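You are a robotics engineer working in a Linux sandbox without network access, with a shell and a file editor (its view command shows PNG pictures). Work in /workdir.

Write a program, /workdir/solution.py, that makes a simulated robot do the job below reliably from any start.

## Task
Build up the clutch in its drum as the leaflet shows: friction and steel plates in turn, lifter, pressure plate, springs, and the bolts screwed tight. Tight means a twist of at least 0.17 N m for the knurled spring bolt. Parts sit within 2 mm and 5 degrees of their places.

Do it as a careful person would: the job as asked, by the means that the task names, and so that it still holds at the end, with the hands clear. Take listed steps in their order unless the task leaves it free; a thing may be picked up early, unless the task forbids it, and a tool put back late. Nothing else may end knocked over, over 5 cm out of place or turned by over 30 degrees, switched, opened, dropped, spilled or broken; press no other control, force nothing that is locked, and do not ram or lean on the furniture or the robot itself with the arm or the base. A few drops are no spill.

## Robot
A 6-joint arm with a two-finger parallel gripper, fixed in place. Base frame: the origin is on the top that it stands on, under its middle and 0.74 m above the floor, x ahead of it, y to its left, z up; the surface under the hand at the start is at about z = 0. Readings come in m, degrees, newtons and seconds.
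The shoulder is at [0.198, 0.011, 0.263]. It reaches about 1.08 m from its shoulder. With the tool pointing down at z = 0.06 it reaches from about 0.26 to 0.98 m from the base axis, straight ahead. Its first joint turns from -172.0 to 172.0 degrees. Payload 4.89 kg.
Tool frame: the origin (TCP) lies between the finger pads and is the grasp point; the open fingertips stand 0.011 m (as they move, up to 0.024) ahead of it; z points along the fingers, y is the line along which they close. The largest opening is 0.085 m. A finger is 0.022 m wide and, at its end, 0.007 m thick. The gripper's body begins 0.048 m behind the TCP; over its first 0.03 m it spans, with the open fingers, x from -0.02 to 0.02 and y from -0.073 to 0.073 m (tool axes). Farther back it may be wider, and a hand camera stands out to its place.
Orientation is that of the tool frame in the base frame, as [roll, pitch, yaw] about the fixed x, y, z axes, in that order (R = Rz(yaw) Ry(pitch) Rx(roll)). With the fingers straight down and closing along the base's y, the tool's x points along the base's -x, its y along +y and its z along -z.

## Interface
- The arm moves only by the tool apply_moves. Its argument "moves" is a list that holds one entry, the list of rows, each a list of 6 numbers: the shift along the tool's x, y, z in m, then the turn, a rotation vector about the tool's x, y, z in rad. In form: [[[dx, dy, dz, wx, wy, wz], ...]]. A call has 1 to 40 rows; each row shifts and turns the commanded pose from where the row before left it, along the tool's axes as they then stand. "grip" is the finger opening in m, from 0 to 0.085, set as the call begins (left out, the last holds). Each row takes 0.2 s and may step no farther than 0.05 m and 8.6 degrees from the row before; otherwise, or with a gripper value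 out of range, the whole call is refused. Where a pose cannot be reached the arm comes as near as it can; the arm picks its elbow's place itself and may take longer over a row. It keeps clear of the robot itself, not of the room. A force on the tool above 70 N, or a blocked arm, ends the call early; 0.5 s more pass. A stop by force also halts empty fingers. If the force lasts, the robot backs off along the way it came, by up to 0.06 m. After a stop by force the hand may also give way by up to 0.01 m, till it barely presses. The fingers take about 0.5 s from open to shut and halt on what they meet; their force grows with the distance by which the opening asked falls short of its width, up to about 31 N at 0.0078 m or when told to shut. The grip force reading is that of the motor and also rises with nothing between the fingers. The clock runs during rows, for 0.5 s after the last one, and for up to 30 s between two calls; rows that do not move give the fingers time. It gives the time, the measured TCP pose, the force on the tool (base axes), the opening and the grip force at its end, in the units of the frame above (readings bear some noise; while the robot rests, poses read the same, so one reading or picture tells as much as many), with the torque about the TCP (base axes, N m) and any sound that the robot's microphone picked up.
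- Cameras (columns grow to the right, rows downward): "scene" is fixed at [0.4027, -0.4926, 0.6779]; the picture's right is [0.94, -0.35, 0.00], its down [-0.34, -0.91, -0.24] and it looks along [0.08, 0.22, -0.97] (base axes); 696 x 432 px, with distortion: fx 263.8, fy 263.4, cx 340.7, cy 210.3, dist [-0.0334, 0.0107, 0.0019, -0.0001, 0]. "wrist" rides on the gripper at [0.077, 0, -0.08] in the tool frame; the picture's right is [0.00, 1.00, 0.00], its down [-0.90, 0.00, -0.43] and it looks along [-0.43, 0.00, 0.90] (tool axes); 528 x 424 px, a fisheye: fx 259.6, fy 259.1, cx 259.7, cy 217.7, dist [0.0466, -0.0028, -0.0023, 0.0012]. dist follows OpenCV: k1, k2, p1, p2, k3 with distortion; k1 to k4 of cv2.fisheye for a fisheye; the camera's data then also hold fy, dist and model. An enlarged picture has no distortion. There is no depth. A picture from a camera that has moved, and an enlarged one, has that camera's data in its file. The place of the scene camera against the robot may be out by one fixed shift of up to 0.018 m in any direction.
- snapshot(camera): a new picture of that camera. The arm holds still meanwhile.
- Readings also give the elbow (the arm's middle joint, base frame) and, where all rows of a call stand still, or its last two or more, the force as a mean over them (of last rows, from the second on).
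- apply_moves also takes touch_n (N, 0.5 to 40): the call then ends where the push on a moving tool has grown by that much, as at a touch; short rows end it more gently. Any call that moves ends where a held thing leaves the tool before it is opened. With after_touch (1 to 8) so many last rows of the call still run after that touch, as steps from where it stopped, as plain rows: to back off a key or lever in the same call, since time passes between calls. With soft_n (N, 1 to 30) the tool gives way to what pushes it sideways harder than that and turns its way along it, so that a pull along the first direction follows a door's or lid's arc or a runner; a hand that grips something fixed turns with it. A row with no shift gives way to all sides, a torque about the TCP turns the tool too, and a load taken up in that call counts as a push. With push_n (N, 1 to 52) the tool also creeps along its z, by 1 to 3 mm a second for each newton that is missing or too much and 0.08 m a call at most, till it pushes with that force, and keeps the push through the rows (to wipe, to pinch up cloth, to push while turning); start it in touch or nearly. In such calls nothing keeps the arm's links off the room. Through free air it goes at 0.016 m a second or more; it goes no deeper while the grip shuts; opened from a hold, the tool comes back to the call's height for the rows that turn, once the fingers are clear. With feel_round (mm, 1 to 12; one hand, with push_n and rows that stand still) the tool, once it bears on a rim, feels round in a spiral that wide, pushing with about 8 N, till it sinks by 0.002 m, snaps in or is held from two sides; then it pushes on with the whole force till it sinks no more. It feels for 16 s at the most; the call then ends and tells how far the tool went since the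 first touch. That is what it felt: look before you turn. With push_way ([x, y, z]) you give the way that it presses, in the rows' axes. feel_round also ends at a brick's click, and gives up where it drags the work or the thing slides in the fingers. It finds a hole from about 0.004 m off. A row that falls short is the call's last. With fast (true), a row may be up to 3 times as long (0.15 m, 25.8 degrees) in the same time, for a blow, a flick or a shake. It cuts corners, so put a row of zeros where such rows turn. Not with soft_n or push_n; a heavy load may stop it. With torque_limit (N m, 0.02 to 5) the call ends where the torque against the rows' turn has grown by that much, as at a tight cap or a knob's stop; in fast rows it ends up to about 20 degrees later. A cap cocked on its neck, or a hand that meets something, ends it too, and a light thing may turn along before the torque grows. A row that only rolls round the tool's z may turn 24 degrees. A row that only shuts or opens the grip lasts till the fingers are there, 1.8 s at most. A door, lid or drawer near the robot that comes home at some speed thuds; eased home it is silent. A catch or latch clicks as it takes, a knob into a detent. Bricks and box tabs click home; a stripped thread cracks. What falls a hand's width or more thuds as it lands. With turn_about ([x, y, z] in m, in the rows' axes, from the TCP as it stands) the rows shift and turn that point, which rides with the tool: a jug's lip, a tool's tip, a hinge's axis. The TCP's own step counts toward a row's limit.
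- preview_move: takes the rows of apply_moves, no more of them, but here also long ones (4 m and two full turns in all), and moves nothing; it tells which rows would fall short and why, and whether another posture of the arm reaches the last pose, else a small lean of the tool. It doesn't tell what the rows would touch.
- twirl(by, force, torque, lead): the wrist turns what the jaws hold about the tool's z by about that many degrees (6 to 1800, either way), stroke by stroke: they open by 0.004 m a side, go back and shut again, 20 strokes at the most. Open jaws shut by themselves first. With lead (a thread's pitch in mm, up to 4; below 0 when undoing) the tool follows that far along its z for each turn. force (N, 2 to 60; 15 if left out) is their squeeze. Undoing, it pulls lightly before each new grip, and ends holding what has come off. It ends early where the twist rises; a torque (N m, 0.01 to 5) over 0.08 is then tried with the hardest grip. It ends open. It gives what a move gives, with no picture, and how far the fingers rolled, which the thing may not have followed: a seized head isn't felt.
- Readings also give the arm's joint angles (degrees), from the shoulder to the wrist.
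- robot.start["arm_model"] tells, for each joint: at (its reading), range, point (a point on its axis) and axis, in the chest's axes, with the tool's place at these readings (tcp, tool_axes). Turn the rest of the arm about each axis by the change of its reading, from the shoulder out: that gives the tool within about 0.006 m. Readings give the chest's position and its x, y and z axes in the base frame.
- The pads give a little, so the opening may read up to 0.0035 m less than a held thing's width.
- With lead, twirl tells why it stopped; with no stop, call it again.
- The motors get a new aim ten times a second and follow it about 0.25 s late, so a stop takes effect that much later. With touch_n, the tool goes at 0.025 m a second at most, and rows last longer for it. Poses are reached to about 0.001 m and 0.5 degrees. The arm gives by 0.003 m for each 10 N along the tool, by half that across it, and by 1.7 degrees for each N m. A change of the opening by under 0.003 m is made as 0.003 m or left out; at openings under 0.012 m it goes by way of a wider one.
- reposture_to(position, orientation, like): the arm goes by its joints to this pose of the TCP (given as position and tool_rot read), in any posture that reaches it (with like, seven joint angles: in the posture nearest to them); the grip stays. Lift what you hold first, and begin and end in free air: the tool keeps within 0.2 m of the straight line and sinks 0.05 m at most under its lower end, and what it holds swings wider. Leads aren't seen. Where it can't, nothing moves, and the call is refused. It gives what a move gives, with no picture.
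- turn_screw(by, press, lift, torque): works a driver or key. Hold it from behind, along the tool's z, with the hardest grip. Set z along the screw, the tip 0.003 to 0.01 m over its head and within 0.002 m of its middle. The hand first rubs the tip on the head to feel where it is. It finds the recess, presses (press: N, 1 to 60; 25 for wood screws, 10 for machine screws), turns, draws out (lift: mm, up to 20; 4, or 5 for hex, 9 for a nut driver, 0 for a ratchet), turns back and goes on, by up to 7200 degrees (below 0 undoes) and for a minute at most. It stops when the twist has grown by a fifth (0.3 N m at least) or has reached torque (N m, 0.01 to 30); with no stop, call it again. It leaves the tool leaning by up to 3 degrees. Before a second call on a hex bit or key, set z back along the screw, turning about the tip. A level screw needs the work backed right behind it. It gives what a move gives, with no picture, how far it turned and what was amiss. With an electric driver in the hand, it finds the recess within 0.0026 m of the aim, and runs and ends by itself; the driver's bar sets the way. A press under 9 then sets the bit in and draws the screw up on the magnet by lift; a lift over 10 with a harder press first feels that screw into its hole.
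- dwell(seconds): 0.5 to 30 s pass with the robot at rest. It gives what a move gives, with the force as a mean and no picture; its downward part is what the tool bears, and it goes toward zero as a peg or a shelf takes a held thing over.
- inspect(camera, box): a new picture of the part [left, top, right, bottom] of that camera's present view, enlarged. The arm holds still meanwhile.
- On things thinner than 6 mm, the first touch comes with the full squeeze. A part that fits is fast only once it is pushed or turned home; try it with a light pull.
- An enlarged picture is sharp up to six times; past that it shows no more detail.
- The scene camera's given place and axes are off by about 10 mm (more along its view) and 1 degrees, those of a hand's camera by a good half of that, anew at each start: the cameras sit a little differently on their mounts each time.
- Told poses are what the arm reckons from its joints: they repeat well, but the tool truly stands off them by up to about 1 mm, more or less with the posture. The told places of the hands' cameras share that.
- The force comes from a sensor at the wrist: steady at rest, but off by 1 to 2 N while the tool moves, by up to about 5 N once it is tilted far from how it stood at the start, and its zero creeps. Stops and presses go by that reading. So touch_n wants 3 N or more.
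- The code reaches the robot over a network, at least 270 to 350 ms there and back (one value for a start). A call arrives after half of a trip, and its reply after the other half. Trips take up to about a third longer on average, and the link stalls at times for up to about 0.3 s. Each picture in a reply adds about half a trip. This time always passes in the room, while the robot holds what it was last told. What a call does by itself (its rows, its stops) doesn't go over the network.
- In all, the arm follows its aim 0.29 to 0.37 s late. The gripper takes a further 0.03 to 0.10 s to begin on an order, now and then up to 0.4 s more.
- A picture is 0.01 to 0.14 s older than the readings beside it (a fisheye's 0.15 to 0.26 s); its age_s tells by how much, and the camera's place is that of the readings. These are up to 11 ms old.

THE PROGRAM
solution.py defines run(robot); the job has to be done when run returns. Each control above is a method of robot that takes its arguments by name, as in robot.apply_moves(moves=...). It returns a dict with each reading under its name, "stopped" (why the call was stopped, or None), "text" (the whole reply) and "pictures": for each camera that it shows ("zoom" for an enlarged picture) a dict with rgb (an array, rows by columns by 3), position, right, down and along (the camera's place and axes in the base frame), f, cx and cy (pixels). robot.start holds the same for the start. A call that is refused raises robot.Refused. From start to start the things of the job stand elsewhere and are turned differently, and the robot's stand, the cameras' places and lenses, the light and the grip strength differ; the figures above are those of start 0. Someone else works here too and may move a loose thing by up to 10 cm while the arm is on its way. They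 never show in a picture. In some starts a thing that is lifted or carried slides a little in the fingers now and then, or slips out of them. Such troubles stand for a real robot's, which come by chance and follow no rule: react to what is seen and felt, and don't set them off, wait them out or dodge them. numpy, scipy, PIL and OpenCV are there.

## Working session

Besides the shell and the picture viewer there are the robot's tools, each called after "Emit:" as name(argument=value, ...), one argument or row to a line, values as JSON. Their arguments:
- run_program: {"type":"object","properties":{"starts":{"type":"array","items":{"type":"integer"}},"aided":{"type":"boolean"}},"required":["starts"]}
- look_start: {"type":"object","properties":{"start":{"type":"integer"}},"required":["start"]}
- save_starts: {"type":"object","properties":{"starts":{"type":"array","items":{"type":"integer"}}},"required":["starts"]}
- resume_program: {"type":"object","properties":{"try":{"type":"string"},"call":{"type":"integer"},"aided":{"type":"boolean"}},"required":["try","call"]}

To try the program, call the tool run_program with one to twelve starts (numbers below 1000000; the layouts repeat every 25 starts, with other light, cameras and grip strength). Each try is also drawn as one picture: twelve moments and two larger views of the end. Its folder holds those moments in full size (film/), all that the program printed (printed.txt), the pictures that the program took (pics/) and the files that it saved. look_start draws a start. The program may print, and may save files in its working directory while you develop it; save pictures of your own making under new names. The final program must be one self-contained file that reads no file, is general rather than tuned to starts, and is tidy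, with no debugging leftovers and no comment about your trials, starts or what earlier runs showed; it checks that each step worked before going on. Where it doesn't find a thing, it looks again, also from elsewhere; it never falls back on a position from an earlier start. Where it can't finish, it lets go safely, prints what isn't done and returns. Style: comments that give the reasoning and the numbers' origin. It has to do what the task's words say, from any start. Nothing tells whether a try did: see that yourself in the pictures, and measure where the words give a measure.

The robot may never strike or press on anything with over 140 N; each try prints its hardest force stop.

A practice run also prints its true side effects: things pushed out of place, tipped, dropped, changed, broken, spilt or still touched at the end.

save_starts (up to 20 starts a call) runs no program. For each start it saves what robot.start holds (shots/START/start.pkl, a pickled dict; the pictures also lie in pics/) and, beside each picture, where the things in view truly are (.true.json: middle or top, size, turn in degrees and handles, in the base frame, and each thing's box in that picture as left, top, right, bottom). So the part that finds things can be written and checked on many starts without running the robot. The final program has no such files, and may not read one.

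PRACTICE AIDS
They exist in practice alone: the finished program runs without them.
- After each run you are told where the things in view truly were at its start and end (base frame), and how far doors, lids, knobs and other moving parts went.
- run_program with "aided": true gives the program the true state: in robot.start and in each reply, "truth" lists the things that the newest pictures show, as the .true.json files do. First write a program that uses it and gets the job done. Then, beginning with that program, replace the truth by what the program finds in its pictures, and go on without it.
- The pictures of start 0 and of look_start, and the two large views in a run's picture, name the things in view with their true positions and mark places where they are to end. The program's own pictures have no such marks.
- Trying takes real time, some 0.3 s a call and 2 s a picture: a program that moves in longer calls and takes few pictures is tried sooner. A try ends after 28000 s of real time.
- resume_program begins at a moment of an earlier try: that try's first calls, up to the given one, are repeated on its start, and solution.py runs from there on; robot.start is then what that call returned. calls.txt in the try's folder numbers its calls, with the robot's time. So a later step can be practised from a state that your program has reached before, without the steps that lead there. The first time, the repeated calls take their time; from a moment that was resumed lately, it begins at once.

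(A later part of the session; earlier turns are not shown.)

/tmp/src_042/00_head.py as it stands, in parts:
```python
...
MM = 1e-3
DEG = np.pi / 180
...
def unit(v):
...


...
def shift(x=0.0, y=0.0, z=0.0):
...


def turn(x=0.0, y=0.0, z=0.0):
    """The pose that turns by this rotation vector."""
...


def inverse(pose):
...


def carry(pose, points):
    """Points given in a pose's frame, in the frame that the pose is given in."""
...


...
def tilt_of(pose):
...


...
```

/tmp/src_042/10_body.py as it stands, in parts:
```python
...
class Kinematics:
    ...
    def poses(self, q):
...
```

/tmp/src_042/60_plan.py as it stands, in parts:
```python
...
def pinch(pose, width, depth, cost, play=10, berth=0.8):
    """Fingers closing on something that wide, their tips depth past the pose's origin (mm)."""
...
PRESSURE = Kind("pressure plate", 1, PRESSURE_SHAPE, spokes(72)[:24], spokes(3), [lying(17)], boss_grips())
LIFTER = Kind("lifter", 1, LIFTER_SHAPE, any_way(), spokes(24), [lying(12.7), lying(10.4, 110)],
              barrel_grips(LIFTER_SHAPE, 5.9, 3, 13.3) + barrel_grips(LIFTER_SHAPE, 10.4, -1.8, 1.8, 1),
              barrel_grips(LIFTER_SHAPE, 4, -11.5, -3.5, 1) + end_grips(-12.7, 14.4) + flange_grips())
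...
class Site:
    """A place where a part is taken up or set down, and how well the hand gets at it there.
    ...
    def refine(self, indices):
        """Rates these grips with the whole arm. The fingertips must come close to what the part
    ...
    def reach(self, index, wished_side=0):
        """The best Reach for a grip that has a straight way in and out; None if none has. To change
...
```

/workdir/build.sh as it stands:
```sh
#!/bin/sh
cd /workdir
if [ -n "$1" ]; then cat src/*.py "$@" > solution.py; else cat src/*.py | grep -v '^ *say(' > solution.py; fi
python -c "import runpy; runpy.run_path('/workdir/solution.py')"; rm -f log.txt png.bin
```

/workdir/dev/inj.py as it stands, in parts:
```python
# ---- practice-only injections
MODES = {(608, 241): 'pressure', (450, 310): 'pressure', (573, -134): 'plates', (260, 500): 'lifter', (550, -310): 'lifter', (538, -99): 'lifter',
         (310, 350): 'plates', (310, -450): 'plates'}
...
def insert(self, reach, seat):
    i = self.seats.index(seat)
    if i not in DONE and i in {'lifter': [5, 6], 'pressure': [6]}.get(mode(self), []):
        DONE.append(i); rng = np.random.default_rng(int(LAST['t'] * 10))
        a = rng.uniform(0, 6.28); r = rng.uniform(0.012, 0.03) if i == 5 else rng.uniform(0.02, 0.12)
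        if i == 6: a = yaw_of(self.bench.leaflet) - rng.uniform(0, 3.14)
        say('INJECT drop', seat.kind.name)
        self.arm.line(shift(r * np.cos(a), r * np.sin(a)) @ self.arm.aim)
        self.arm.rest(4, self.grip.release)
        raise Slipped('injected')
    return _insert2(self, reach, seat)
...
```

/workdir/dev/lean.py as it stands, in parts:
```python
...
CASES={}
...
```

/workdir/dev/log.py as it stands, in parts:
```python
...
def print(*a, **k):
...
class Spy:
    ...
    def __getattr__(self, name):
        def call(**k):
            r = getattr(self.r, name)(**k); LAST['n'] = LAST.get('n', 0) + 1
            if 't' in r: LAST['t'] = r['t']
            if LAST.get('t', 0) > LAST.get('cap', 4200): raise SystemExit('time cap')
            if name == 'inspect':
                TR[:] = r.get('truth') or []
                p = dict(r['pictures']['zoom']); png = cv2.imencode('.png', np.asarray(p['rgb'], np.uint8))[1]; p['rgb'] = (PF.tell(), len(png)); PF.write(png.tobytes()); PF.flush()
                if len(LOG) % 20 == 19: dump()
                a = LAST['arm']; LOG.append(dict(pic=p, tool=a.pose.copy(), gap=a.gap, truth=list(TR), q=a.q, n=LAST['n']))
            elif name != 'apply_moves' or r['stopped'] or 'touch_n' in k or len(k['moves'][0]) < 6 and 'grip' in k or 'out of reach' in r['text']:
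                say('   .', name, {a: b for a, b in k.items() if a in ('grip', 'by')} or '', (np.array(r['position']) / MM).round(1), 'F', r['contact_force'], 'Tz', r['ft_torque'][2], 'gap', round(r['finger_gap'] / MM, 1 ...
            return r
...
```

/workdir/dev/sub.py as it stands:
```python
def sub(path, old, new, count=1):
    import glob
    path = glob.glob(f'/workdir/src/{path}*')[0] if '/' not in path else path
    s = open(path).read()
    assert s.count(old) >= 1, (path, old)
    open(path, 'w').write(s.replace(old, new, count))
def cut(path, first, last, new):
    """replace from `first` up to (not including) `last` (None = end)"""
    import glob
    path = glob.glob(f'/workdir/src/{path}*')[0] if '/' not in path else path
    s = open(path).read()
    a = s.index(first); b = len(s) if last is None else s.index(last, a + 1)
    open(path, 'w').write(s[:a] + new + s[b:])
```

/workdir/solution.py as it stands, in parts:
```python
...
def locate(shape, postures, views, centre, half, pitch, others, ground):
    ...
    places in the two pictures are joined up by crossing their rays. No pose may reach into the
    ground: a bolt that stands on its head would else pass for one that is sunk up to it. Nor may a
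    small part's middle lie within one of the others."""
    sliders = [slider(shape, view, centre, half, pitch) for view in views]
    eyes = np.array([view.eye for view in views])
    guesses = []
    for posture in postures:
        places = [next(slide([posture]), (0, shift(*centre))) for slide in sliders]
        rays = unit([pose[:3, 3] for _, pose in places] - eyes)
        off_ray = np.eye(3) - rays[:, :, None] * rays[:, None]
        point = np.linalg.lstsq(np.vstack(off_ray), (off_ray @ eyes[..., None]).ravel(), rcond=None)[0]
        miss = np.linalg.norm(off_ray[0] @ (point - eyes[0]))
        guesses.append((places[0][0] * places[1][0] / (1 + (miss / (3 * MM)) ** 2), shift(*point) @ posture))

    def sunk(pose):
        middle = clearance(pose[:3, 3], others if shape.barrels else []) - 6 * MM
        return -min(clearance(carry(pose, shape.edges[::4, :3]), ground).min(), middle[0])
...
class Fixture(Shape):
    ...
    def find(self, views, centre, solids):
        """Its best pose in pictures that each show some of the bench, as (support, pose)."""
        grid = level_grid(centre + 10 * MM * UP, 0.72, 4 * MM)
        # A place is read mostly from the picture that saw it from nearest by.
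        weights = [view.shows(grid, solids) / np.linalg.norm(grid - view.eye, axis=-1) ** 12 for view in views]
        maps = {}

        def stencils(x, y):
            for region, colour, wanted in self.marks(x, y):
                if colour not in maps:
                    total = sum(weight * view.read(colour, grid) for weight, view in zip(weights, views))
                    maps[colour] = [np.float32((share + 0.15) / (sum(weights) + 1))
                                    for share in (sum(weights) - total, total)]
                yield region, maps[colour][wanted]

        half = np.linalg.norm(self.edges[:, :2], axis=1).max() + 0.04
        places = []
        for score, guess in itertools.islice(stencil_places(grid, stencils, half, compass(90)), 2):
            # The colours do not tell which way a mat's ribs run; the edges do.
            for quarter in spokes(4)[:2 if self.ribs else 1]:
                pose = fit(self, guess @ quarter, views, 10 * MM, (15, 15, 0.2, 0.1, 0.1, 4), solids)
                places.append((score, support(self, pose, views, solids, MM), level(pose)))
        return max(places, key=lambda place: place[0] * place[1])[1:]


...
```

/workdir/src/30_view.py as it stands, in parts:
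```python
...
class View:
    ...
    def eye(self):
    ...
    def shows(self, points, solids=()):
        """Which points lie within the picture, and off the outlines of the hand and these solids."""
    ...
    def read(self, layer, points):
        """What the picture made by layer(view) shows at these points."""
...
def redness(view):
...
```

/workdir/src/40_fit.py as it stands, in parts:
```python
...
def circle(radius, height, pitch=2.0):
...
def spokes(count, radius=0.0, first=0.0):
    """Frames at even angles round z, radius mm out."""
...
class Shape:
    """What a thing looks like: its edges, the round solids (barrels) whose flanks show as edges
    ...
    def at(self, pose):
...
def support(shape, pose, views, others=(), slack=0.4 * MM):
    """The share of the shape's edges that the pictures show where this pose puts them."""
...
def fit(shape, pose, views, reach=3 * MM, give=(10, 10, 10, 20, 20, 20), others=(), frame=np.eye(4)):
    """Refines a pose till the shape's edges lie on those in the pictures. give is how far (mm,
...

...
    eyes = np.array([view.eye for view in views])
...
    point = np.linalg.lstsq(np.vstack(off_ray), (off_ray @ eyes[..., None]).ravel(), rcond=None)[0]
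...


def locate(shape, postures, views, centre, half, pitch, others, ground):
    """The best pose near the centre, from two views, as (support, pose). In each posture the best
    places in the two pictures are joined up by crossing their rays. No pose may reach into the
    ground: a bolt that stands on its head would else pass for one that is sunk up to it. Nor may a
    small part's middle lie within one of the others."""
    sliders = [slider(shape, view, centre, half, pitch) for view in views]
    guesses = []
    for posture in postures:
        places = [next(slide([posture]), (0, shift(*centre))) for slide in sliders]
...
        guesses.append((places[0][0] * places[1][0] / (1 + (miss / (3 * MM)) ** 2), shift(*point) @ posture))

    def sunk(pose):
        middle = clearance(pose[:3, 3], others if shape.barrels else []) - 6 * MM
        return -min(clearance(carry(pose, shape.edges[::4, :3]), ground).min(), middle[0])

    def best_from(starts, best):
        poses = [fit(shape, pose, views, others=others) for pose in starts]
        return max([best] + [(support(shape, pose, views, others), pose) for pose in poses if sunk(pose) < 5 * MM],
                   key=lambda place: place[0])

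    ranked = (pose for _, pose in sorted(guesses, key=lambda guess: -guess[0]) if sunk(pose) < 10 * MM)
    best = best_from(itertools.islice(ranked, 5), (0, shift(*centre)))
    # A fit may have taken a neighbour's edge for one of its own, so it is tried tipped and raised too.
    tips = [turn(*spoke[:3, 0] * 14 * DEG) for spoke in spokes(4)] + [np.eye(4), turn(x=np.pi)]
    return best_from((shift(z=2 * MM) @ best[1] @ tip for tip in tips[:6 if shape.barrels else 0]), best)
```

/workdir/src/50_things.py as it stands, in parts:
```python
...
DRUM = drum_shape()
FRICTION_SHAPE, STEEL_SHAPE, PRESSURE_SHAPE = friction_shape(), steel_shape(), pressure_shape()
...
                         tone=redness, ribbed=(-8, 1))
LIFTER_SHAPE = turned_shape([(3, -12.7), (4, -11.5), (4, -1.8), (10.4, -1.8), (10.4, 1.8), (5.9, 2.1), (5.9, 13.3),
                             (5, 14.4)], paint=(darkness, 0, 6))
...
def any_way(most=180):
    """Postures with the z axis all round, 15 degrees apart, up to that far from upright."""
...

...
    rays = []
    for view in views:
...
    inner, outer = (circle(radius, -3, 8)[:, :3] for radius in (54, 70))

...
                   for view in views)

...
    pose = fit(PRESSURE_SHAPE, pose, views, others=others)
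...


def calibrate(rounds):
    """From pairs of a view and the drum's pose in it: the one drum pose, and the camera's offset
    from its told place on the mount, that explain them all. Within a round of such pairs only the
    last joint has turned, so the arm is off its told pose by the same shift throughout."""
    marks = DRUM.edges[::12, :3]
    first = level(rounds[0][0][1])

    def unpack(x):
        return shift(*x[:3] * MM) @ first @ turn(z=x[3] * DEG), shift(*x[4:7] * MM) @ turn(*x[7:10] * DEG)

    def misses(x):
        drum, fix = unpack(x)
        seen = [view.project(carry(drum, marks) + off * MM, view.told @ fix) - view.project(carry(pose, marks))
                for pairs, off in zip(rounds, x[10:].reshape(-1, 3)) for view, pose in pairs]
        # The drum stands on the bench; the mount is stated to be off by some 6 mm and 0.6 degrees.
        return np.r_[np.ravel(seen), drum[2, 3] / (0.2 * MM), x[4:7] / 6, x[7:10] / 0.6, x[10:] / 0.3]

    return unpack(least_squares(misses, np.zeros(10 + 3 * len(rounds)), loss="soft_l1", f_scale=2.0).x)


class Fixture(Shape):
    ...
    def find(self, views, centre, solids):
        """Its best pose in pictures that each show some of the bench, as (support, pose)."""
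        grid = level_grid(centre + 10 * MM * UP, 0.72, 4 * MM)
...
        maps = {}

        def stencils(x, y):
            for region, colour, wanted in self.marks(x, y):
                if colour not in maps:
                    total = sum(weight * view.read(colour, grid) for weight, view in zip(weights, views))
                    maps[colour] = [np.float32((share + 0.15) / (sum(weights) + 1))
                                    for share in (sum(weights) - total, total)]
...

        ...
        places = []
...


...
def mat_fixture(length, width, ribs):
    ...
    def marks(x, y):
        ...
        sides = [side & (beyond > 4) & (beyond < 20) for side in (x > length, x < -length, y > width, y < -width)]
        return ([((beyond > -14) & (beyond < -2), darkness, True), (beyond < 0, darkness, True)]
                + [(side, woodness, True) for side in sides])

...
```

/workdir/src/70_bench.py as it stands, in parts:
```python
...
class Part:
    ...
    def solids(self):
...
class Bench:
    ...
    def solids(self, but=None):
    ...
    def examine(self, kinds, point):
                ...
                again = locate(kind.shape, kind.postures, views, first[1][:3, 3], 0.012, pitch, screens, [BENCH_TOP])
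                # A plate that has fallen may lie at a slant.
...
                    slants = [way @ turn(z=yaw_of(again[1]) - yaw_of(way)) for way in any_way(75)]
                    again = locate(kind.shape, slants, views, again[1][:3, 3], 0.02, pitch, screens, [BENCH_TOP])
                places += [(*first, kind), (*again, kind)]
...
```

View /tmp/sw_68.png

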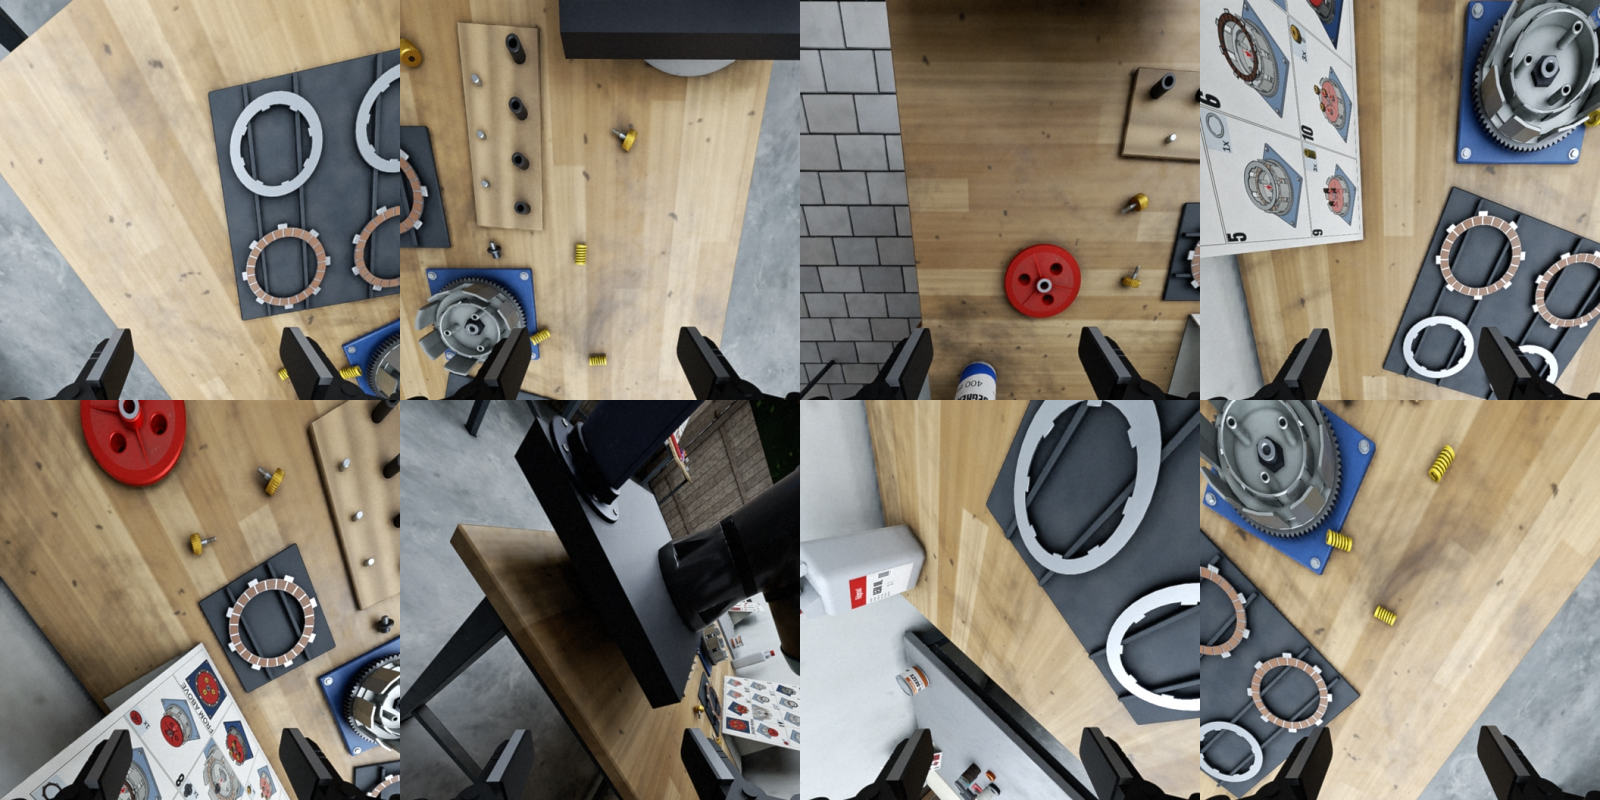

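```bash
cd /workdir && tail -n +19 /tmp/reg.txt; pkill -f dev/regress.py; python - <<'E'
exec(open('dev/sub.py').read())
sub('50','''        # A place is read mostly from the picture that saw it from nearest by.
        weights = [view.shows(grid, solids) / np.linalg.norm(grid - view.eye, axis=-1) ** 12 for view in views]
''','''        # A place is read mostly from the picture that saw it from nearest by, and not at a flat
        # angle, at which anything that stands upright seems to lie on the bench.
        weights = [view.shows(grid, solids) * (far < 2.5 * view.eye[2]) / far ** 12
                   for view in views for far in [np.linalg.norm(grid - view.eye, axis=-1)]]
''')
sub('40','''def locate(shape, postures''','''def crossing(views, rays):
    """Where one ray from each view's eye comes closest to the others, and by how far it misses."""
    eyes = np.array([view.eye for view in views])
    off_ray = np.eye(3) - unit(rays)[:, :, None] * unit(rays)[:, None]
    point = np.linalg.lstsq(np.vstack(off_ray), (off_ray @ eyes[..., None]).ravel(), rcond=None)[0]
    return point, np.linalg.norm(off_ray[0] @ (point - eyes[0]))


def locate(shape, postures''')
sub('40','''    eyes = np.array([view.eye for view in views])
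    guesses = []''','''    guesses = []''')
cut('40','''        rays = unit([pose[:3, 3] for _, pose in places] - eyes)''','''        guesses.append(''','''        point, miss = crossing(views, [pose[:3, 3] - view.eye for (_, pose), view in zip(places, views)])
''')
sub('50','''LIFTER_SHAPE = turned''','''PRESSURE_OUTLINE = Shape(PRESSURE_SHAPE.solids, [circle(61.2, -0.4, 4), circle(61, -6.8, 4), circle(11.1, 16.2)],
                         tone=redness, ribbed=(-8, 1))
LIFTER_SHAPE = turned''')
sub('50','''def calibrate(rounds):''','''def sight_leaning(views, others):
    """The pose of a pressure plate that leans on something, with its support. It is the largest red
    patch, whose outline gives all but its spin. So steep a face is poorly lit and gets more slack."""
    rays = []
    for view in views:
        patches, _ = ndimage.label(redness(view) > 0.5)
        sizes = np.bincount(patches.ravel(), minlength=2)[1:]
        if sizes.max() < 0.01 * patches.size:
            return 0, shift(*view.target)
        rays.append(view.rays(np.argwhere(patches == sizes.argmax() + 1)[:, ::-1]).sum(0))
    inner, outer = (circle(radius, -3, 8)[:, :3] for radius in (54, 70))

    def misfit(pose):
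        return sum(view.read(redness, carry(pose, outer)).mean() - view.read(redness, carry(pose, inner)).mean()
                   for view in views)

    guesses = sorted(shift(*crossing(views, rays)[0]) @ any_way(90), key=misfit)[:6]
    pose = max((fit(PRESSURE_OUTLINE, guess, views, 10 * MM, others=others) for guess in guesses),
               key=lambda at: support(PRESSURE_OUTLINE, at, views, others, MM) * (tilt_of(at) < 90 * DEG))
    pose = max(pose @ spokes(72)[:24], key=lambda at: support(PRESSURE_SHAPE, at, views, others, MM))
    pose = fit(PRESSURE_SHAPE, pose, views, others=others)
    return support(PRESSURE_SHAPE, pose, views, others, 0.7 * MM), pose


def calibrate(rounds):''')
sub('70','''                if not small and again[0] < self.FOUND:
                    # A plate that has fallen may lie at a slant.
''','''                # A plate that has fallen may lie at a slant.
                if kind is PRESSURE and again[0] < self.FOUND:
                    again = sight_leaning(views, screens)
                elif not small and again[0] < self.FOUND:
''')
E
cat > /tmp/lean3.py <<'E'
exec(open('/workdir/dev/lean.py').read().split("if __name__")[0])
for run,(L,t,pairs) in CASES.items():
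    screens=DRUM.at(L['drum'])[1:]; out=[]
    allp=[i for i,e in enumerate(L['L'][:-1]) if i>=pairs[0] and 'examine' in e.get('by',[]) and 'target' in L['L'][i+1] and np.allclose(e['target'],L['L'][i+1]['target']) and e['radius']>0.09]
    for i in pairs[:3]+[i for i in allp if i not in pairs][:6]:
        views=[view(run,i),view(run,i+1)]
        s,p=sight_leaning(views,screens); out.append((i in pairs,round(s,2),round(np.linalg.norm(p[:3,3]-t['centre'])/MM)))
    print(run,out)
E
OMP_NUM_THREADS=1 python /tmp/lean3.py; OMP_NUM_THREADS=1 python dev/fixt.py runs/031_start68 runs/033_start31 runs/032_start58; cat dev/mock.py; cat /tmp/well.py
```

```text
55 0.57 0mm 0° | 0.62 1mm 0° | 0.65 1mm 0° | fr 0 | st 0 | pr 0 | sp 0 | li 0
54 0.58 1mm 0° | 0.62 0mm 0° | 0.75 0mm 0° | fr 0 | st 0 | pr 0 | sp 0 | li 0
53 0.59 1mm 0° | 0.62 0mm 0° | 0.79 0mm 0° | fr 0 | st 0 | pr 0 | sp 0 | li 0
52 0.67 1mm 0° | 0.69 0mm 0° | 0.83 0mm 0° | fr 0 | st 0 | pr 0 | sp 0 | li 0
51 0.62 3mm 0° | 0.65 1mm 0° | 0.79 1mm 0° | fr 0 | st 0 | pr 0 | sp 0 | li 0
50 0.57 2mm 0° | 0.69 2mm 0° | 0.74 0mm 0° | fr 0 | st 0 | pr 0 | sp 0 | li 0
49 0.60 1mm 0° | 0.73 1mm 0° | 0.84 0mm 0° | fr 0 | st 0 | pr 0 | sp 0 | li 0
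48 0.59 0mm 0° | 0.69 0mm 0° | 0.79 0mm 0° | fr 0 | st 0 | pr 0 | sp 0 | li 0
041_start34 [(True, 0.75, 1), (True, 0.73, 1), (True, 0.68, 1)]
041_start46 [(True, 0.8, 1), (True, 0.8, 2), (True, 0.78, 1), (False, 0.91, 1), (False, 0.9, 1), (False, 0.89, 1), (False, 0.9, 1), (False, 0.92, 1), (False, 0.89, 1)]
041_start49 [(True, 0.89, 1), (True, 0.87, 2), (True, 0.89, 1)]
041_start48 [(True, 0.88, 1), (True, 0.88, 1), (True, 0.9, 1)]
034_start37 [(True, 0.8, 1), (True, 0.85, 1), (True, 0.85, 0)]
runs/031_start68 0 0.61 [-0. -0.] 0 other way 0.31 [(0.242, 2, 1), (0.093, 1047, -33)]
runs/031_start68 1 0.39 [-406. -504.] 90 other way 0.49 [(0.534, 643, -2), (0.293, 3, -2)]
runs/031_start68 2 0.82 [-0.  0.] 0 other way 0.25 [(0.433, 0, -3), (0.117, 421, 33)]
runs/033_start31 0 0.56 [ 2. -3.] 0 other way 0.37 [(0.77, 2, -1), (0.051, 581, -1)]
runs/033_start31 1 0.67 [ 1. -2.] 0 other way 0.4 [(0.716, 2, 2), (0.034, 966, 0)]
runs/033_start31 2 0.65 [ 1. -2.] 0 other way 0.26 [(0.437, 4, 1), (0.096, 213, 5)]
runs/032_start58 0 0.47 [-0. -2.] 0 other way 0.29 [(0.678, 2, -2), (0.04, 575, -4)]
runs/032_start58 1 0.62 [-4.  1.] 0 other way 0.49 [(0.673, 4, -2), (0.22, 849, -4)]
runs/032_start58 2 0.47 [1. 1.] 0 other way 0.3 [(0.396, 3, -1), (0.108, 398, 1)]
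# whole job on a kinematic mock; layouts from old survey data (number) or from a run folder
exec(open('/workdir/dev/data.py').read())
import traceback
KK=dict(fri=FRICTION,ste=STEEL,pre=PRESSURE,lif=LIFTER,spr=SPRING,bol=BOLT)
VERB=os.environ.get('V')
def say(*a): pass
def P(T): return f"({T[0,3]/MM:.0f} {T[1,3]/MM:.0f} {T[2,3]/MM:.0f} t{tilt_of(T)/DEG:.0f})"
class Mock:
    class Refused(Exception): pass
    def __init__(s,start):
        s.start=start; a=Arm(s); s.kin=a.kin; s.pose=a.pose; s.side=a.side; s.gap=a.gap; s.t=0; s.turns=0; s.flips=0
    def rep(s,**k):
        lim=s.kin.limits.copy(); s.kin.limits+=np.array([-3,3])*DEG
        q=s.kin.joints(s.pose,s.side)[0]; s.kin.limits=lim
        assert np.isfinite(q).all(),'unreachable'
        return dict(dict(stopped=None,t=s.t,position=s.pose[:3,3].tolist(),tool_rot=Rotation.from_matrix(s.pose[:3,:3]).as_euler('xyz',degrees=True),contact_force=[0,0,0],ft_torque=[0,0,0.3*(s.gap<0.03)],finger_gap=s.gap,finger_force=0,**{'joint angles':np.insert(q/DEG,2,0)}),**k)
    def apply_moves(s,moves,grip=None,**k):
        assert 1<=len(moves[0])<=40
        for r in moves[0]:
            roll=np.linalg.norm(r[:5])<1e-9
            assert np.linalg.norm(r[:3])<=0.05 and np.linalg.norm(r[3:])<=(24 if roll else 8.6)*DEG,r
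            s.pose=s.pose@shift(*r[:3])@turn(*r[3:]); s.t+=0.2
        s.t+=1
        if grip is not None: s.gap=grip if grip else (J.grip.width if J.held else 0.024)
        return s.rep()
    def reposture_to(s,position,orientation,like):
        s.pose=shift(*position); s.pose[:3,:3]=Rotation.from_euler('xyz',orientation,degrees=True).as_matrix(); s.side=np.sign(like[5]); s.flips+=1; s.t+=3
        return s.rep()
    def twirl(s,by,**k):
        s.turns+=by/360; stop=s.turns>6; s.t+=by/13
        if stop: s.turns=0
        return s.rep(stopped='rose' if stop else None,strokes=1,**{'fingers rolled':by})
def survey(b):
    b.arm.line(shift(z=max(0.34-b.arm.pose[2,3],0))@b.arm.pose,0.02)
    if S.isdigit():
        s=int(S); F={**pickle.load(open('dev/fx0.pkl','rb')),**pickle.load(open('dev/fx1.pkl','rb'))}[s]
        b.drum,b.leaflet,b.fixtures=CAL[s][0],F[0],dict(zip(LOW_FIXTURES,F[1:]))
        b.loose=[Part(KK[k],b.at_rest(KK[k],o['P'])) for k in KK for o in pickle.load(open(f'dev/loc_{k}.pkl','rb')) if o['s']==s]
    else:
        L=pickle.load(open(S+'/L.pkl','rb')); b.drum,b.leaflet,b.fixtures=L['drum'],L['leaflet'],{LOW_FIXTURES[i]:p for i,p in L['fixtures'].items()}
        parts=next((e['parts'] for e in L['L'] if 'confirm' in e.get('by',[])),L['parts'])
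        b.loose=[Part(KK[n[:3]],p) for n,p,f in parts]
    lf,b.leaflet=b.leaflet,None; b.hover(b.drum[:3,3],0); b.leaflet=lf
    OUT.append(f'low{[int(b.arm.side) for _ in b.turn_over(b.drum[:3,3],0.15)]}')
    print('  missing',[k.name for k in KINDS if b.missing(k)]) if len(b.loose)<13 else 0
def review(b):
    m=b.drum[:3,3]+0.085*UP; E=[]
    for _ in range(2):
        assert b.camera.go_see(m,0.17,b.solids(),UP,E); E.append((b.arm.pose@b.camera.mount)[:3,3]-m)
    return []
_lose=Job.lose
def lose(j,part):
    _lose(j,part); j.strays.pop(); part.pose=j.bench.at_rest(part.kind,shift(z=-SPREAD_RISE*bool(j.grip and j.grip.squeeze and 0))@part.pose); j.bench.loose.append(part)
def search(b,kind):
    p=Part(kind[0],b.drum); p.pose=next(b.parking(p))[0]; b.loose.append(p)
_take=Job.take
ln=lambda T:int(round(np.arccos(-T[2,2].clip(-1,1))/DEG))
def take(j,part,m):
    aside=traceback.extract_stack()[-2].name=='lay_aside'
    if VERB or aside or m.cost>2.5: OUT.append(f"{'*' if aside else ''}{part.kind.name[:3]}{P(part.pose)} {m.cost:.1f} w{m.grip.width/MM:.0f} {ln(m.pick.tool)}/{ln(m.place.tool)}")
    _take(j,part,m)
_go=Job.go_to
def go_to(j,reach,gap=None):
    try: _go(j,reach,gap)
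    except Trouble:
        if not os.environ.get('D'): raise
        a=j.arm; load = None if j.held is None else place_spheres(inverse(j.grip.pose)[None], j.held.kind.spheres)[0]
        goal=shift(*reach.way*RUN_IN)@reach.tool; e=a.kin.joints(goal,reach.side)[0]; W=j.bench.solids(); g=max(a.gap,gap or 0)
        print('NOWAY',j.held and j.held.kind.name,P(a.pose),(a.q/DEG).round(),'->',P(goal),(e/DEG).round(),'gap',g)
        ends=np.array([a.q,e]); print(' end room',a.room(a.kin.poses(ends),ends,g,W,load)/MM)
        c=a.kin.to_plane(ends)
        for k in (0,1):
            w=np.tile(c[k],(8,1)); w[:,2]+=np.arange(8)*0.03; q=a.kin.from_plane(w); print(' up',(a.room(a.kin.poses(q),q,g,W,load)/MM).round(),(a.kin.spare(q)/DEG).round())
        for up in (0,0.1,0.2):
            w=np.linspace(c[0],c[1],14); w[:,2]+=up; q=a.kin.from_plane(w); print(' across',up,(a.room(a.kin.poses(q),q,g,W,load)/MM).round(),(a.room(a.kin.poses(q),q,g,[],load)/MM).round(),(a.kin.spare(q)/DEG).min().round())
        raise SystemError
Job.go_to=go_to; Bench.look_in=lambda b:0; Bench.sits=lambda *a:False; Bench.drift=lambda *a:np.eye(4); Bench.shoot_drum=lambda b:0
Bench.survey,Bench.review,Bench.confirm,Bench.search,Job.check_hold,Job.lose,Job.take=survey,review,lambda *a:True,search,lambda j:None,lose,take
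for S in sys.argv[1:]:
    n=int(S.split('start')[-1])%25; OUT=[]; t=time.time()
    R=Mock(pickle.load(open(f'shots/{n}/start.pkl','rb'))); J=Job(R)
    try: J.work(); J.stand_clear()
    except SystemError: pass
    except Exception: traceback.print_exc(limit=-4)
    print(S,'undone',len(J.undone()),'t',round(R.t),'flips',R.flips,'cpu',round(time.time()-t),'MB',__import__('resource').getrusage(0).ru_maxrss//1000,' | '.join(OUT),flush=True)
exec(open('/workdir/dev/data.py').read())
class R: start=pickle.load(open('shots/6/start.pkl','rb'))
arm=Arm(R); L=pickle.load(open('runs/034_start31/L.pkl','rb')); b=Bench(arm,None); b.drum,b.leaflet=L['drum'],L['leaflet']
b.fitted=[Part(FRICTION,b.drum@shift(z=52.5*MM))]
rng=np.random.default_rng(1); poses=[]
for s in (49,48,31):
    M=pickle.load(open(f'runs/034_start{s}/L.pkl','rb'))
    p=[p for e in M['L'] for n,p,f in e.get('parts',[]) if n=='lifter' and p[2,3]>0.04] or [p for n,p,f in M['parts'] if n=='lifter']
    poses.append(b.drum@inverse(M['drum'])@p[-1])
while len(poses)<30:
    p=b.drum@turn(z=rng.uniform(0,7))@shift(rng.uniform(18,34)*MM,0,40*MM)@turn(z=rng.uniform(0,7))@LIFTER.rests[1]
    if clearance(carry(p,LIFTER_SHAPE.edges[:,:3]),b.solids()).min()>0: poses.append(p)
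def rim(play,skews=(0,)):
    return [pinch(turn(x=side*DEG)@shift(a*MM),3.6,-6.5,2+abs(a)/10,play)._replace(skew=turn(x=k*DEG)) for side in (-90,90) for a in range(-9,10,3) for k in skews]
sets=dict(new=LIFTER.all_grips) or dict(rim10=rim(10),rim5=rim(5),rimskew=rim(7,(0,20,-20)),stem5=pinches(shift(z=-7.5*MM),8,8,1,LIFTER_SHAPE.edges,5),end5=[g._replace(entry=g.width+4*MM) for g in end_grips(-12.7,14.4)])
for n,G in sets.items():
    out=''; t=time.time()
    for p in poses:
        s=Site(arm,LIFTER,p,G,b.solids(),[],taking=True,seat=True); s.refine(np.arange(len(G)))
        c=s.cost.min(1); ok=any(s.reach(i) for i in np.argsort(c)[:np.isfinite(c).sum()][:10])
        out+='#' if ok else '.'
    print(f'{n:8}',out,round(time.time()-t),flush=True)
```

```bash
cd /workdir && python - <<'E'
exec(open('dev/sub.py').read())
sub('50','''        # A place is read mostly from the picture that saw it from nearest by, and not at a flat
        # angle, at which anything that stands upright seems to lie on the bench.
        weights = [view.shows(grid, solids) * (far < 2.5 * view.eye[2]) / far ** 12
                   for view in views for far in [np.linalg.norm(grid - view.eye, axis=-1)]]
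''','''        # A place is read mostly from the picture that saw it from nearest by.
        weights = [view.shows(grid, solids) / np.linalg.norm(grid - view.eye, axis=-1) ** 12 for view in views]
''')
sub('50','''        return ([((beyond > -14) & (beyond < -2), darkness, True), (beyond < 0, darkness, True)]
''','''        # Wood in deep shade is dark too, but keeps its colour.
        rim = (beyond > -14) & (beyond < -2)
        return ([(rim, darkness, True), (rim, woodness, False), (beyond < 0, darkness, True)]
''')
E
OMP_NUM_THREADS=1 python dev/fixt.py runs/031_start68 runs/033_start31 runs/043_start101 &
cat >> /tmp/well.py <<'E'
def fl(asides,angles,depths,play):
    rims = [turn(x=side * DEG) @ shift(aside * MM, 0, -8.5 * MM) for side in (-90, 90) for aside in asides]
    return [pinch(rim, 3.6, d, 3 + abs(rim[0, 3]) / 0.01, play)._replace(skew=rim @ turn(x=angle * DEG) @ inverse(rim)) for rim in rims for angle in angles for d in depths]
for p in poses[:3]: q=inverse(b.drum)@p; print((q[:3,3]/MM).round(1),q[:3,2].round(2))
for n,G in dict(a=fl(range(-9,10,3),(0,20,-20),(2,),7),b=fl(range(-9,10,3),(0,10,-10,20,-20),(1,2),7),c=fl(range(-10,11,2),(0,10,-10,20,-20),(1,),5)).items():
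    out=''; t=time.time()
    for p in poses:
        s=Site(arm,LIFTER,p,G,b.solids(),[],taking=True,seat=True); s.refine(np.arange(len(G)))
        c=s.cost.min(1); ok=any(s.reach(i) for i in np.argsort(c)[:np.isfinite(c).sum()][:10])
        out+='#' if ok else '.'
    print(f'{n:8}',out,round(time.time()-t),flush=True)
E
OMP_NUM_THREADS=1 python /tmp/well.py; wait; for s in 49 48 31; do echo == $s; grep -v "   \. " runs/041_start$s/log.txt | grep -A28 "INJECT drop lifter" | cut -c1-190; done
```

```text
new      #..###############.########### 9
[ 20.5 -15.3  50. ] [-0.48 -0.81 -0.35]
[-29.4  11.3  50.6] [ 0.26  0.9  -0.34]
[24.6 20.6 50. ] [ 0.44 -0.82 -0.35]
a        #..###############.########### 2
b        #..###############.########### 5
c        ##.########################### 4
runs/031_start68 0 0.61 [-0. -0.] 0 other way 0.31 [(0.237, 2, 1), (0.011, 451, 19)]
runs/031_start68 1 0.65 [-1. -1.] 0 other way 0.49 [(0.286, 3, -2), (0.043, 880, 0)]
runs/031_start68 2 0.82 [-0.  0.] 0 other way 0.25 [(0.433, 0, -3), (0.117, 421, 33)]
runs/033_start31 0 0.56 [ 2. -3.] 0 other way 0.37 [(0.748, 4, -1), (0.017, 581, -1)]
runs/033_start31 1 0.67 [ 1. -2.] 0 other way 0.4 [(0.683, 2, 2), (0.02, 223, -4)]
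runs/033_start31 2 0.65 [ 1. -2.] 0 other way 0.26 [(0.437, 4, 1), (0.096, 213, 5)]
runs/043_start101 0 0.61 [ 1. -0.] 0 other way 0.29 [(0.433, 2, 1), (0.015, 595, -15)]
runs/043_start101 1 0.73 [0. 1.] 0 other way 0.41 [(0.664, 3, 0), (0.031, 874, 0)]
runs/043_start101 2 0.81 [-0.  0.] 0 other way 0.27 [(0.513, 4, 0), (0.126, 206, 42)]
== 49
685 c278 p85 INJECT drop lifter
688 c280 p85 ! put Slipped injected 
688 c280 p85 PRINT Setback: injected.
688 c280 p85 > find_again lifter [273.2 486.1  58.9]
706 c288 p89   examine [lifter] [273.2 486.1  58.9] -> lifter(287.9 470.0 63.9 y-48 t101){err [-0.4 -0.7 -0.3] y45 t102}
706 c288 p89 > search [lifter]
706 c288 p89   plan lifter(287.9 470.0 63.9 y-48 t101){err [-0.4 -0.7 -0.3] y45 t102} -> Move(2.9 w21 g2.0 <0.7 lean61 cam+0.9 s1 way1.0> <0.1 lean40 cam-0.6 s1 way1.0>)
706 c288 p89 > take lifter(287.9 470.0 63.9 y-48 t101){err [-0.4 -0.7 -0.3] y45 t102} Move(2.9 w21 g2.0 <0.7 lean61 cam+0.9 s1 way1.0> <0.1 lean40 cam-0.6 s1 way1.0>)
741 c290 p90     confirm 0.85 0.3 1.4
757 c298 p91     hold [0.85 0.85] [0.2 0.  0.2] [ 0.  0. -0.] {err [ 0.1 -0.6 -0.8] y45 t102} {err [-0.  -0.4 -0.8] y45 t102} (287.3 469.3 108.4 y-48 t101)
757 c298 p91 > put (259.6 499.9 58.9 y-0 t0) Seat
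764 c300 p92     hold [0.87 0.87] [0. 0. 0.] [ 0.  0. -0.] {err [0.5 0.7 0.6] y137 t1} {err [0.5 0.7 0.6] y137 t1} (258.5 499.7 104.6 y60 t0)
768 c302 p93     drift [-0.1 -0.2] 0.74
794 c315 p94     drift [ 0.  -0.1] 0.9
798 c317 p95     drift [ 0.4 -0.1] 0.9
798 c317 p95     sits lifter 0.82 (-0.4 -0.2 0.1 y0 t1) {err [-0.4 -0.1 -0.3] y135 t0}
798 c317 p95   plan pressure plate(358.3 24.9 16.9 y66 t0){err [-0.7 -0.1  0.9] y-24 t0} -> Move(0.8 w24 g0.6 <0.2 lean30 cam-0.5 s1 way1.0> <0.0 lean30 cam-0.5 s1 way1.0>)
798 c317 p95 > take pressure plate(358.3 24.9 16.9 y66 t0){err [-0.7 -0.1  0.9] y-24 t0} Move(0.8 w24 g0.6 <0.2 lean30 cam-0.5 s1 way1.0> <0.0 lean30 cam-0.5 s1 way1.0>)
806 c319 p96     confirm 0.74 0.2 0.7
827 c330 p97     hold [0.72 0.72] [-0.1 -0.  -0.2] [ 0. -1.  0.] {err [-0.4 -0.1  0.9] y-24 t0} {err [-0.4 -0.1  1.1] y-24 t0} (357.6 24.9 63.1 y-175 t1)
827 c330 p97 > put (259.6 499.9 62.9 y-0 t0) Seat
836 c332 p98     hold [0.68 0.71] [ 0.4 -0.1 -0.7] [1. 0. 2.] {err [0.1 0.5 1.2] y150 t1} {err [-0.1 -0.1  1.7] y150 t1} (257.9 498.9 108.7 y-3 t1)
839 c333 p98 INJECT drop pressure plate
844 c335 p98 ! put Slipped injected 
844 c335 p98 PRINT Setback: injected.
844 c335 p98 > find_again pressure plate [188.7 513.4  16. ]
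864 c343 p102   examine [pressure plate] [188.7 513.4  16. ] -> None
874 c347 p104 > gather [View,View]
883 c351 p106   examine [pressure plate] [199.5 503.9  15.1] -> None
== 48
823 c337 p98 INJECT drop lifter
826 c339 p98 ! put Slipped injected 
826 c339 p98 PRINT Setback: injected.
826 c339 p98 > find_again lifter [ 534.8 -314.4   58.9]
844 c347 p102   examine [lifter] [ 534.8 -314.4   58.9] -> None
856 c353 p105 > gather [View,View,View]
882 c361 p109   examine [lifter] [ 428.7 -495.4   15.1] -> None
902 c369 p113   examine [lifter] [ 427.7 -459.4   15.1] -> None
912 c373 p115   examine [lifter] [ 535.  -389.7   15.1] -> None
931 c381 p119   examine [lifter] [ 677.4 -341.7   15.1] -> None
942 c385 p121   examine [lifter] [ 712.4 -179.7   15.1] -> None
962 c393 p125   examine [lifter] [ 724.3 -134.2   15.1] -> None
987 c401 p129   examine [lifter] [ 472.5 -388.3   15.1] -> None
987 c401 p129 > search [lifter]
1066 c427 p142 > gather [13]
1103 c435 p146   examine [lifter] [ 571.2 -256.2   77.9] -> None
1123 c443 p150   examine [lifter] [ 543.1 -333.7   77.9] -> None
1134 c447 p152   examine [lifter] [ 576.1 -363.4   77.9] -> None
1153 c455 p156   examine [lifter] [ 531.6 -252.9   77.9] -> None
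1174 c463 p160   examine [lifter] [ 605.8 -287.5   77.9] -> None
1196 c471 p164   examine [lifter] [ 604.2 -335.4   77.9] -> None
1206 c475 p166   examine [lifter] [ 492.  -292.5   77.9] -> None
1268 c499 p178 > gather [12]
1308 c507 p182   examine [lifter] [ 500.2 -289.2   77.9] -> None
1329 c515 p186   examine [lifter] [ 501.9 -330.4   77.9] -> None
1349 c523 p190   examine [lifter] [ 534.9 -365.1   77.9] -> None
1370 c531 p194   examine [lifter] [ 528.3 -299.1   77.9] -> None
1391 c539 p198   examine [lifter] [ 549.7 -277.6   77.9] -> None
1401 c543 p200   examine [lifter] [ 579.4 -256.2   77.9] -> None
== 31
720 c298 p88 INJECT drop lifter
724 c300 p88 ! put Slipped injected 
724 c300 p88 PRINT Setback: injected.
724 c300 p88 > find_again lifter [530.  -89.9  58.9]
740 c308 p92   examine [lifter] [530.  -89.9  58.9] -> None
755 c314 p95 > gather [View,View,View]
774 c318 p97   examine [lifter] [ 526.8 -354.    15. ] -> None
786 c322 p99   examine [lifter] [492.   49.2  15. ] -> None
797 c326 p101   examine [lifter] [ 802.4 -292.9   15. ] -> None
807 c330 p103   examine [lifter] [ 830.4 -263.2   15. ] -> None
818 c334 p105   examine [lifter] [ 482.3 -266.5   15. ] -> None
840 c342 p109   examine [lifter] [751.2 -49.9  15. ] -> None
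851 c346 p111   examine [lifter] [559.  123.2  15. ] -> None
851 c346 p111 > search [lifter]
913 c368 p122 > gather [11]
936 c372 p124   examine [lifter] [ 516.7 -154.    77.9] -> None
956 c380 p128   examine [lifter] [561.2 -74.8  77.9] -> None
977 c388 p132   examine [lifter] [ 562.9 -154.    77.9] -> None
997 c396 p136   examine [lifter] [482.  -78.1  77.9] -> lifter(520.1 -72.3 49.8 y-115 t111){err [ 0.7 -1.1 -0.5] y-4 t112}
997 c396 p136   plan lifter(520.1 -72.3 49.8 y-115 t111){err [ 0.7 -1.1 -0.5] y-4 t112} -> None
997 c396 p136 PRINT Setback: no way to take hold of a lifter.
997 c396 p136 > find_again lifter [520.1 -72.3  49.8]
1033 c400 p138   examine [lifter] [520.1 -72.3  49.8] -> lifter(520.1 -72.1 50.3 y-115 t111){err [ 0.7 -1.  -0.1] y-4 t112}
1033 c400 p138 > search [lifter]
1033 c400 p138   plan lifter(520.1 -72.1 50.3 y-115 t111){err [ 0.7 -1.  -0.1] y-4 t112} -> None
1033 c400 p138 > take lifter(520.1 -72.1 50.3 y-115 t111){err [ 0.7 -1.  -0.1] y-4 t112} Move(5.4 w4 g3.3 <1.4 lean28 cam+0.5 s1 way1.0> <0.7 lean20 cam+0.0 s1 way1.0>)
1048 c402 p139     confirm 0.9 0.5 0.7
1059 c407 p139 ! take Slipped the part left the fingers 
1059 c407 p139 PRINT Setback: the part left the fingers.
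```

```bash
cd /workdir && sed -i "s/: 'lifter'/: 'pressure'/g; s/: 'plates'/: 'pressure'/g" dev/inj.py && sed -i "s/rng.uniform(0.02, 0.12)/rng.uniform(0.03, 0.13)/" dev/inj.py && head -5 dev/inj.py && sed -i "s/LAST.get('cap', 4200)/LAST.get('cap', 3000)/" dev/log.py && echo "LAST['cap'] = 1700" >> dev/inj.py && ./build.sh dev/log.py dev/inj.py && OMP_NUM_THREADS=1 python dev/mock.py runs/033_start38
```

```text
# ---- practice-only injections
MODES = {(608, 241): 'pressure', (450, 310): 'pressure', (573, -134): 'pressure', (260, 500): 'pressure', (550, -310): 'pressure', (538, -99): 'pressure',
         (310, 350): 'pressure', (310, -450): 'pressure'}
def mode(job):
runs/033_start38 undone 0 t 1553 flips 9 cpu 64 MB 152 low[-1, -1, -1, -1] | *lif(367 -116 19 t0) 1.0 w12 10/10 | *spr(170 45 8 t90) 4.4 w16 30/30 | *bol(233 -19 20 t90) 2.0 w24 10/10
```

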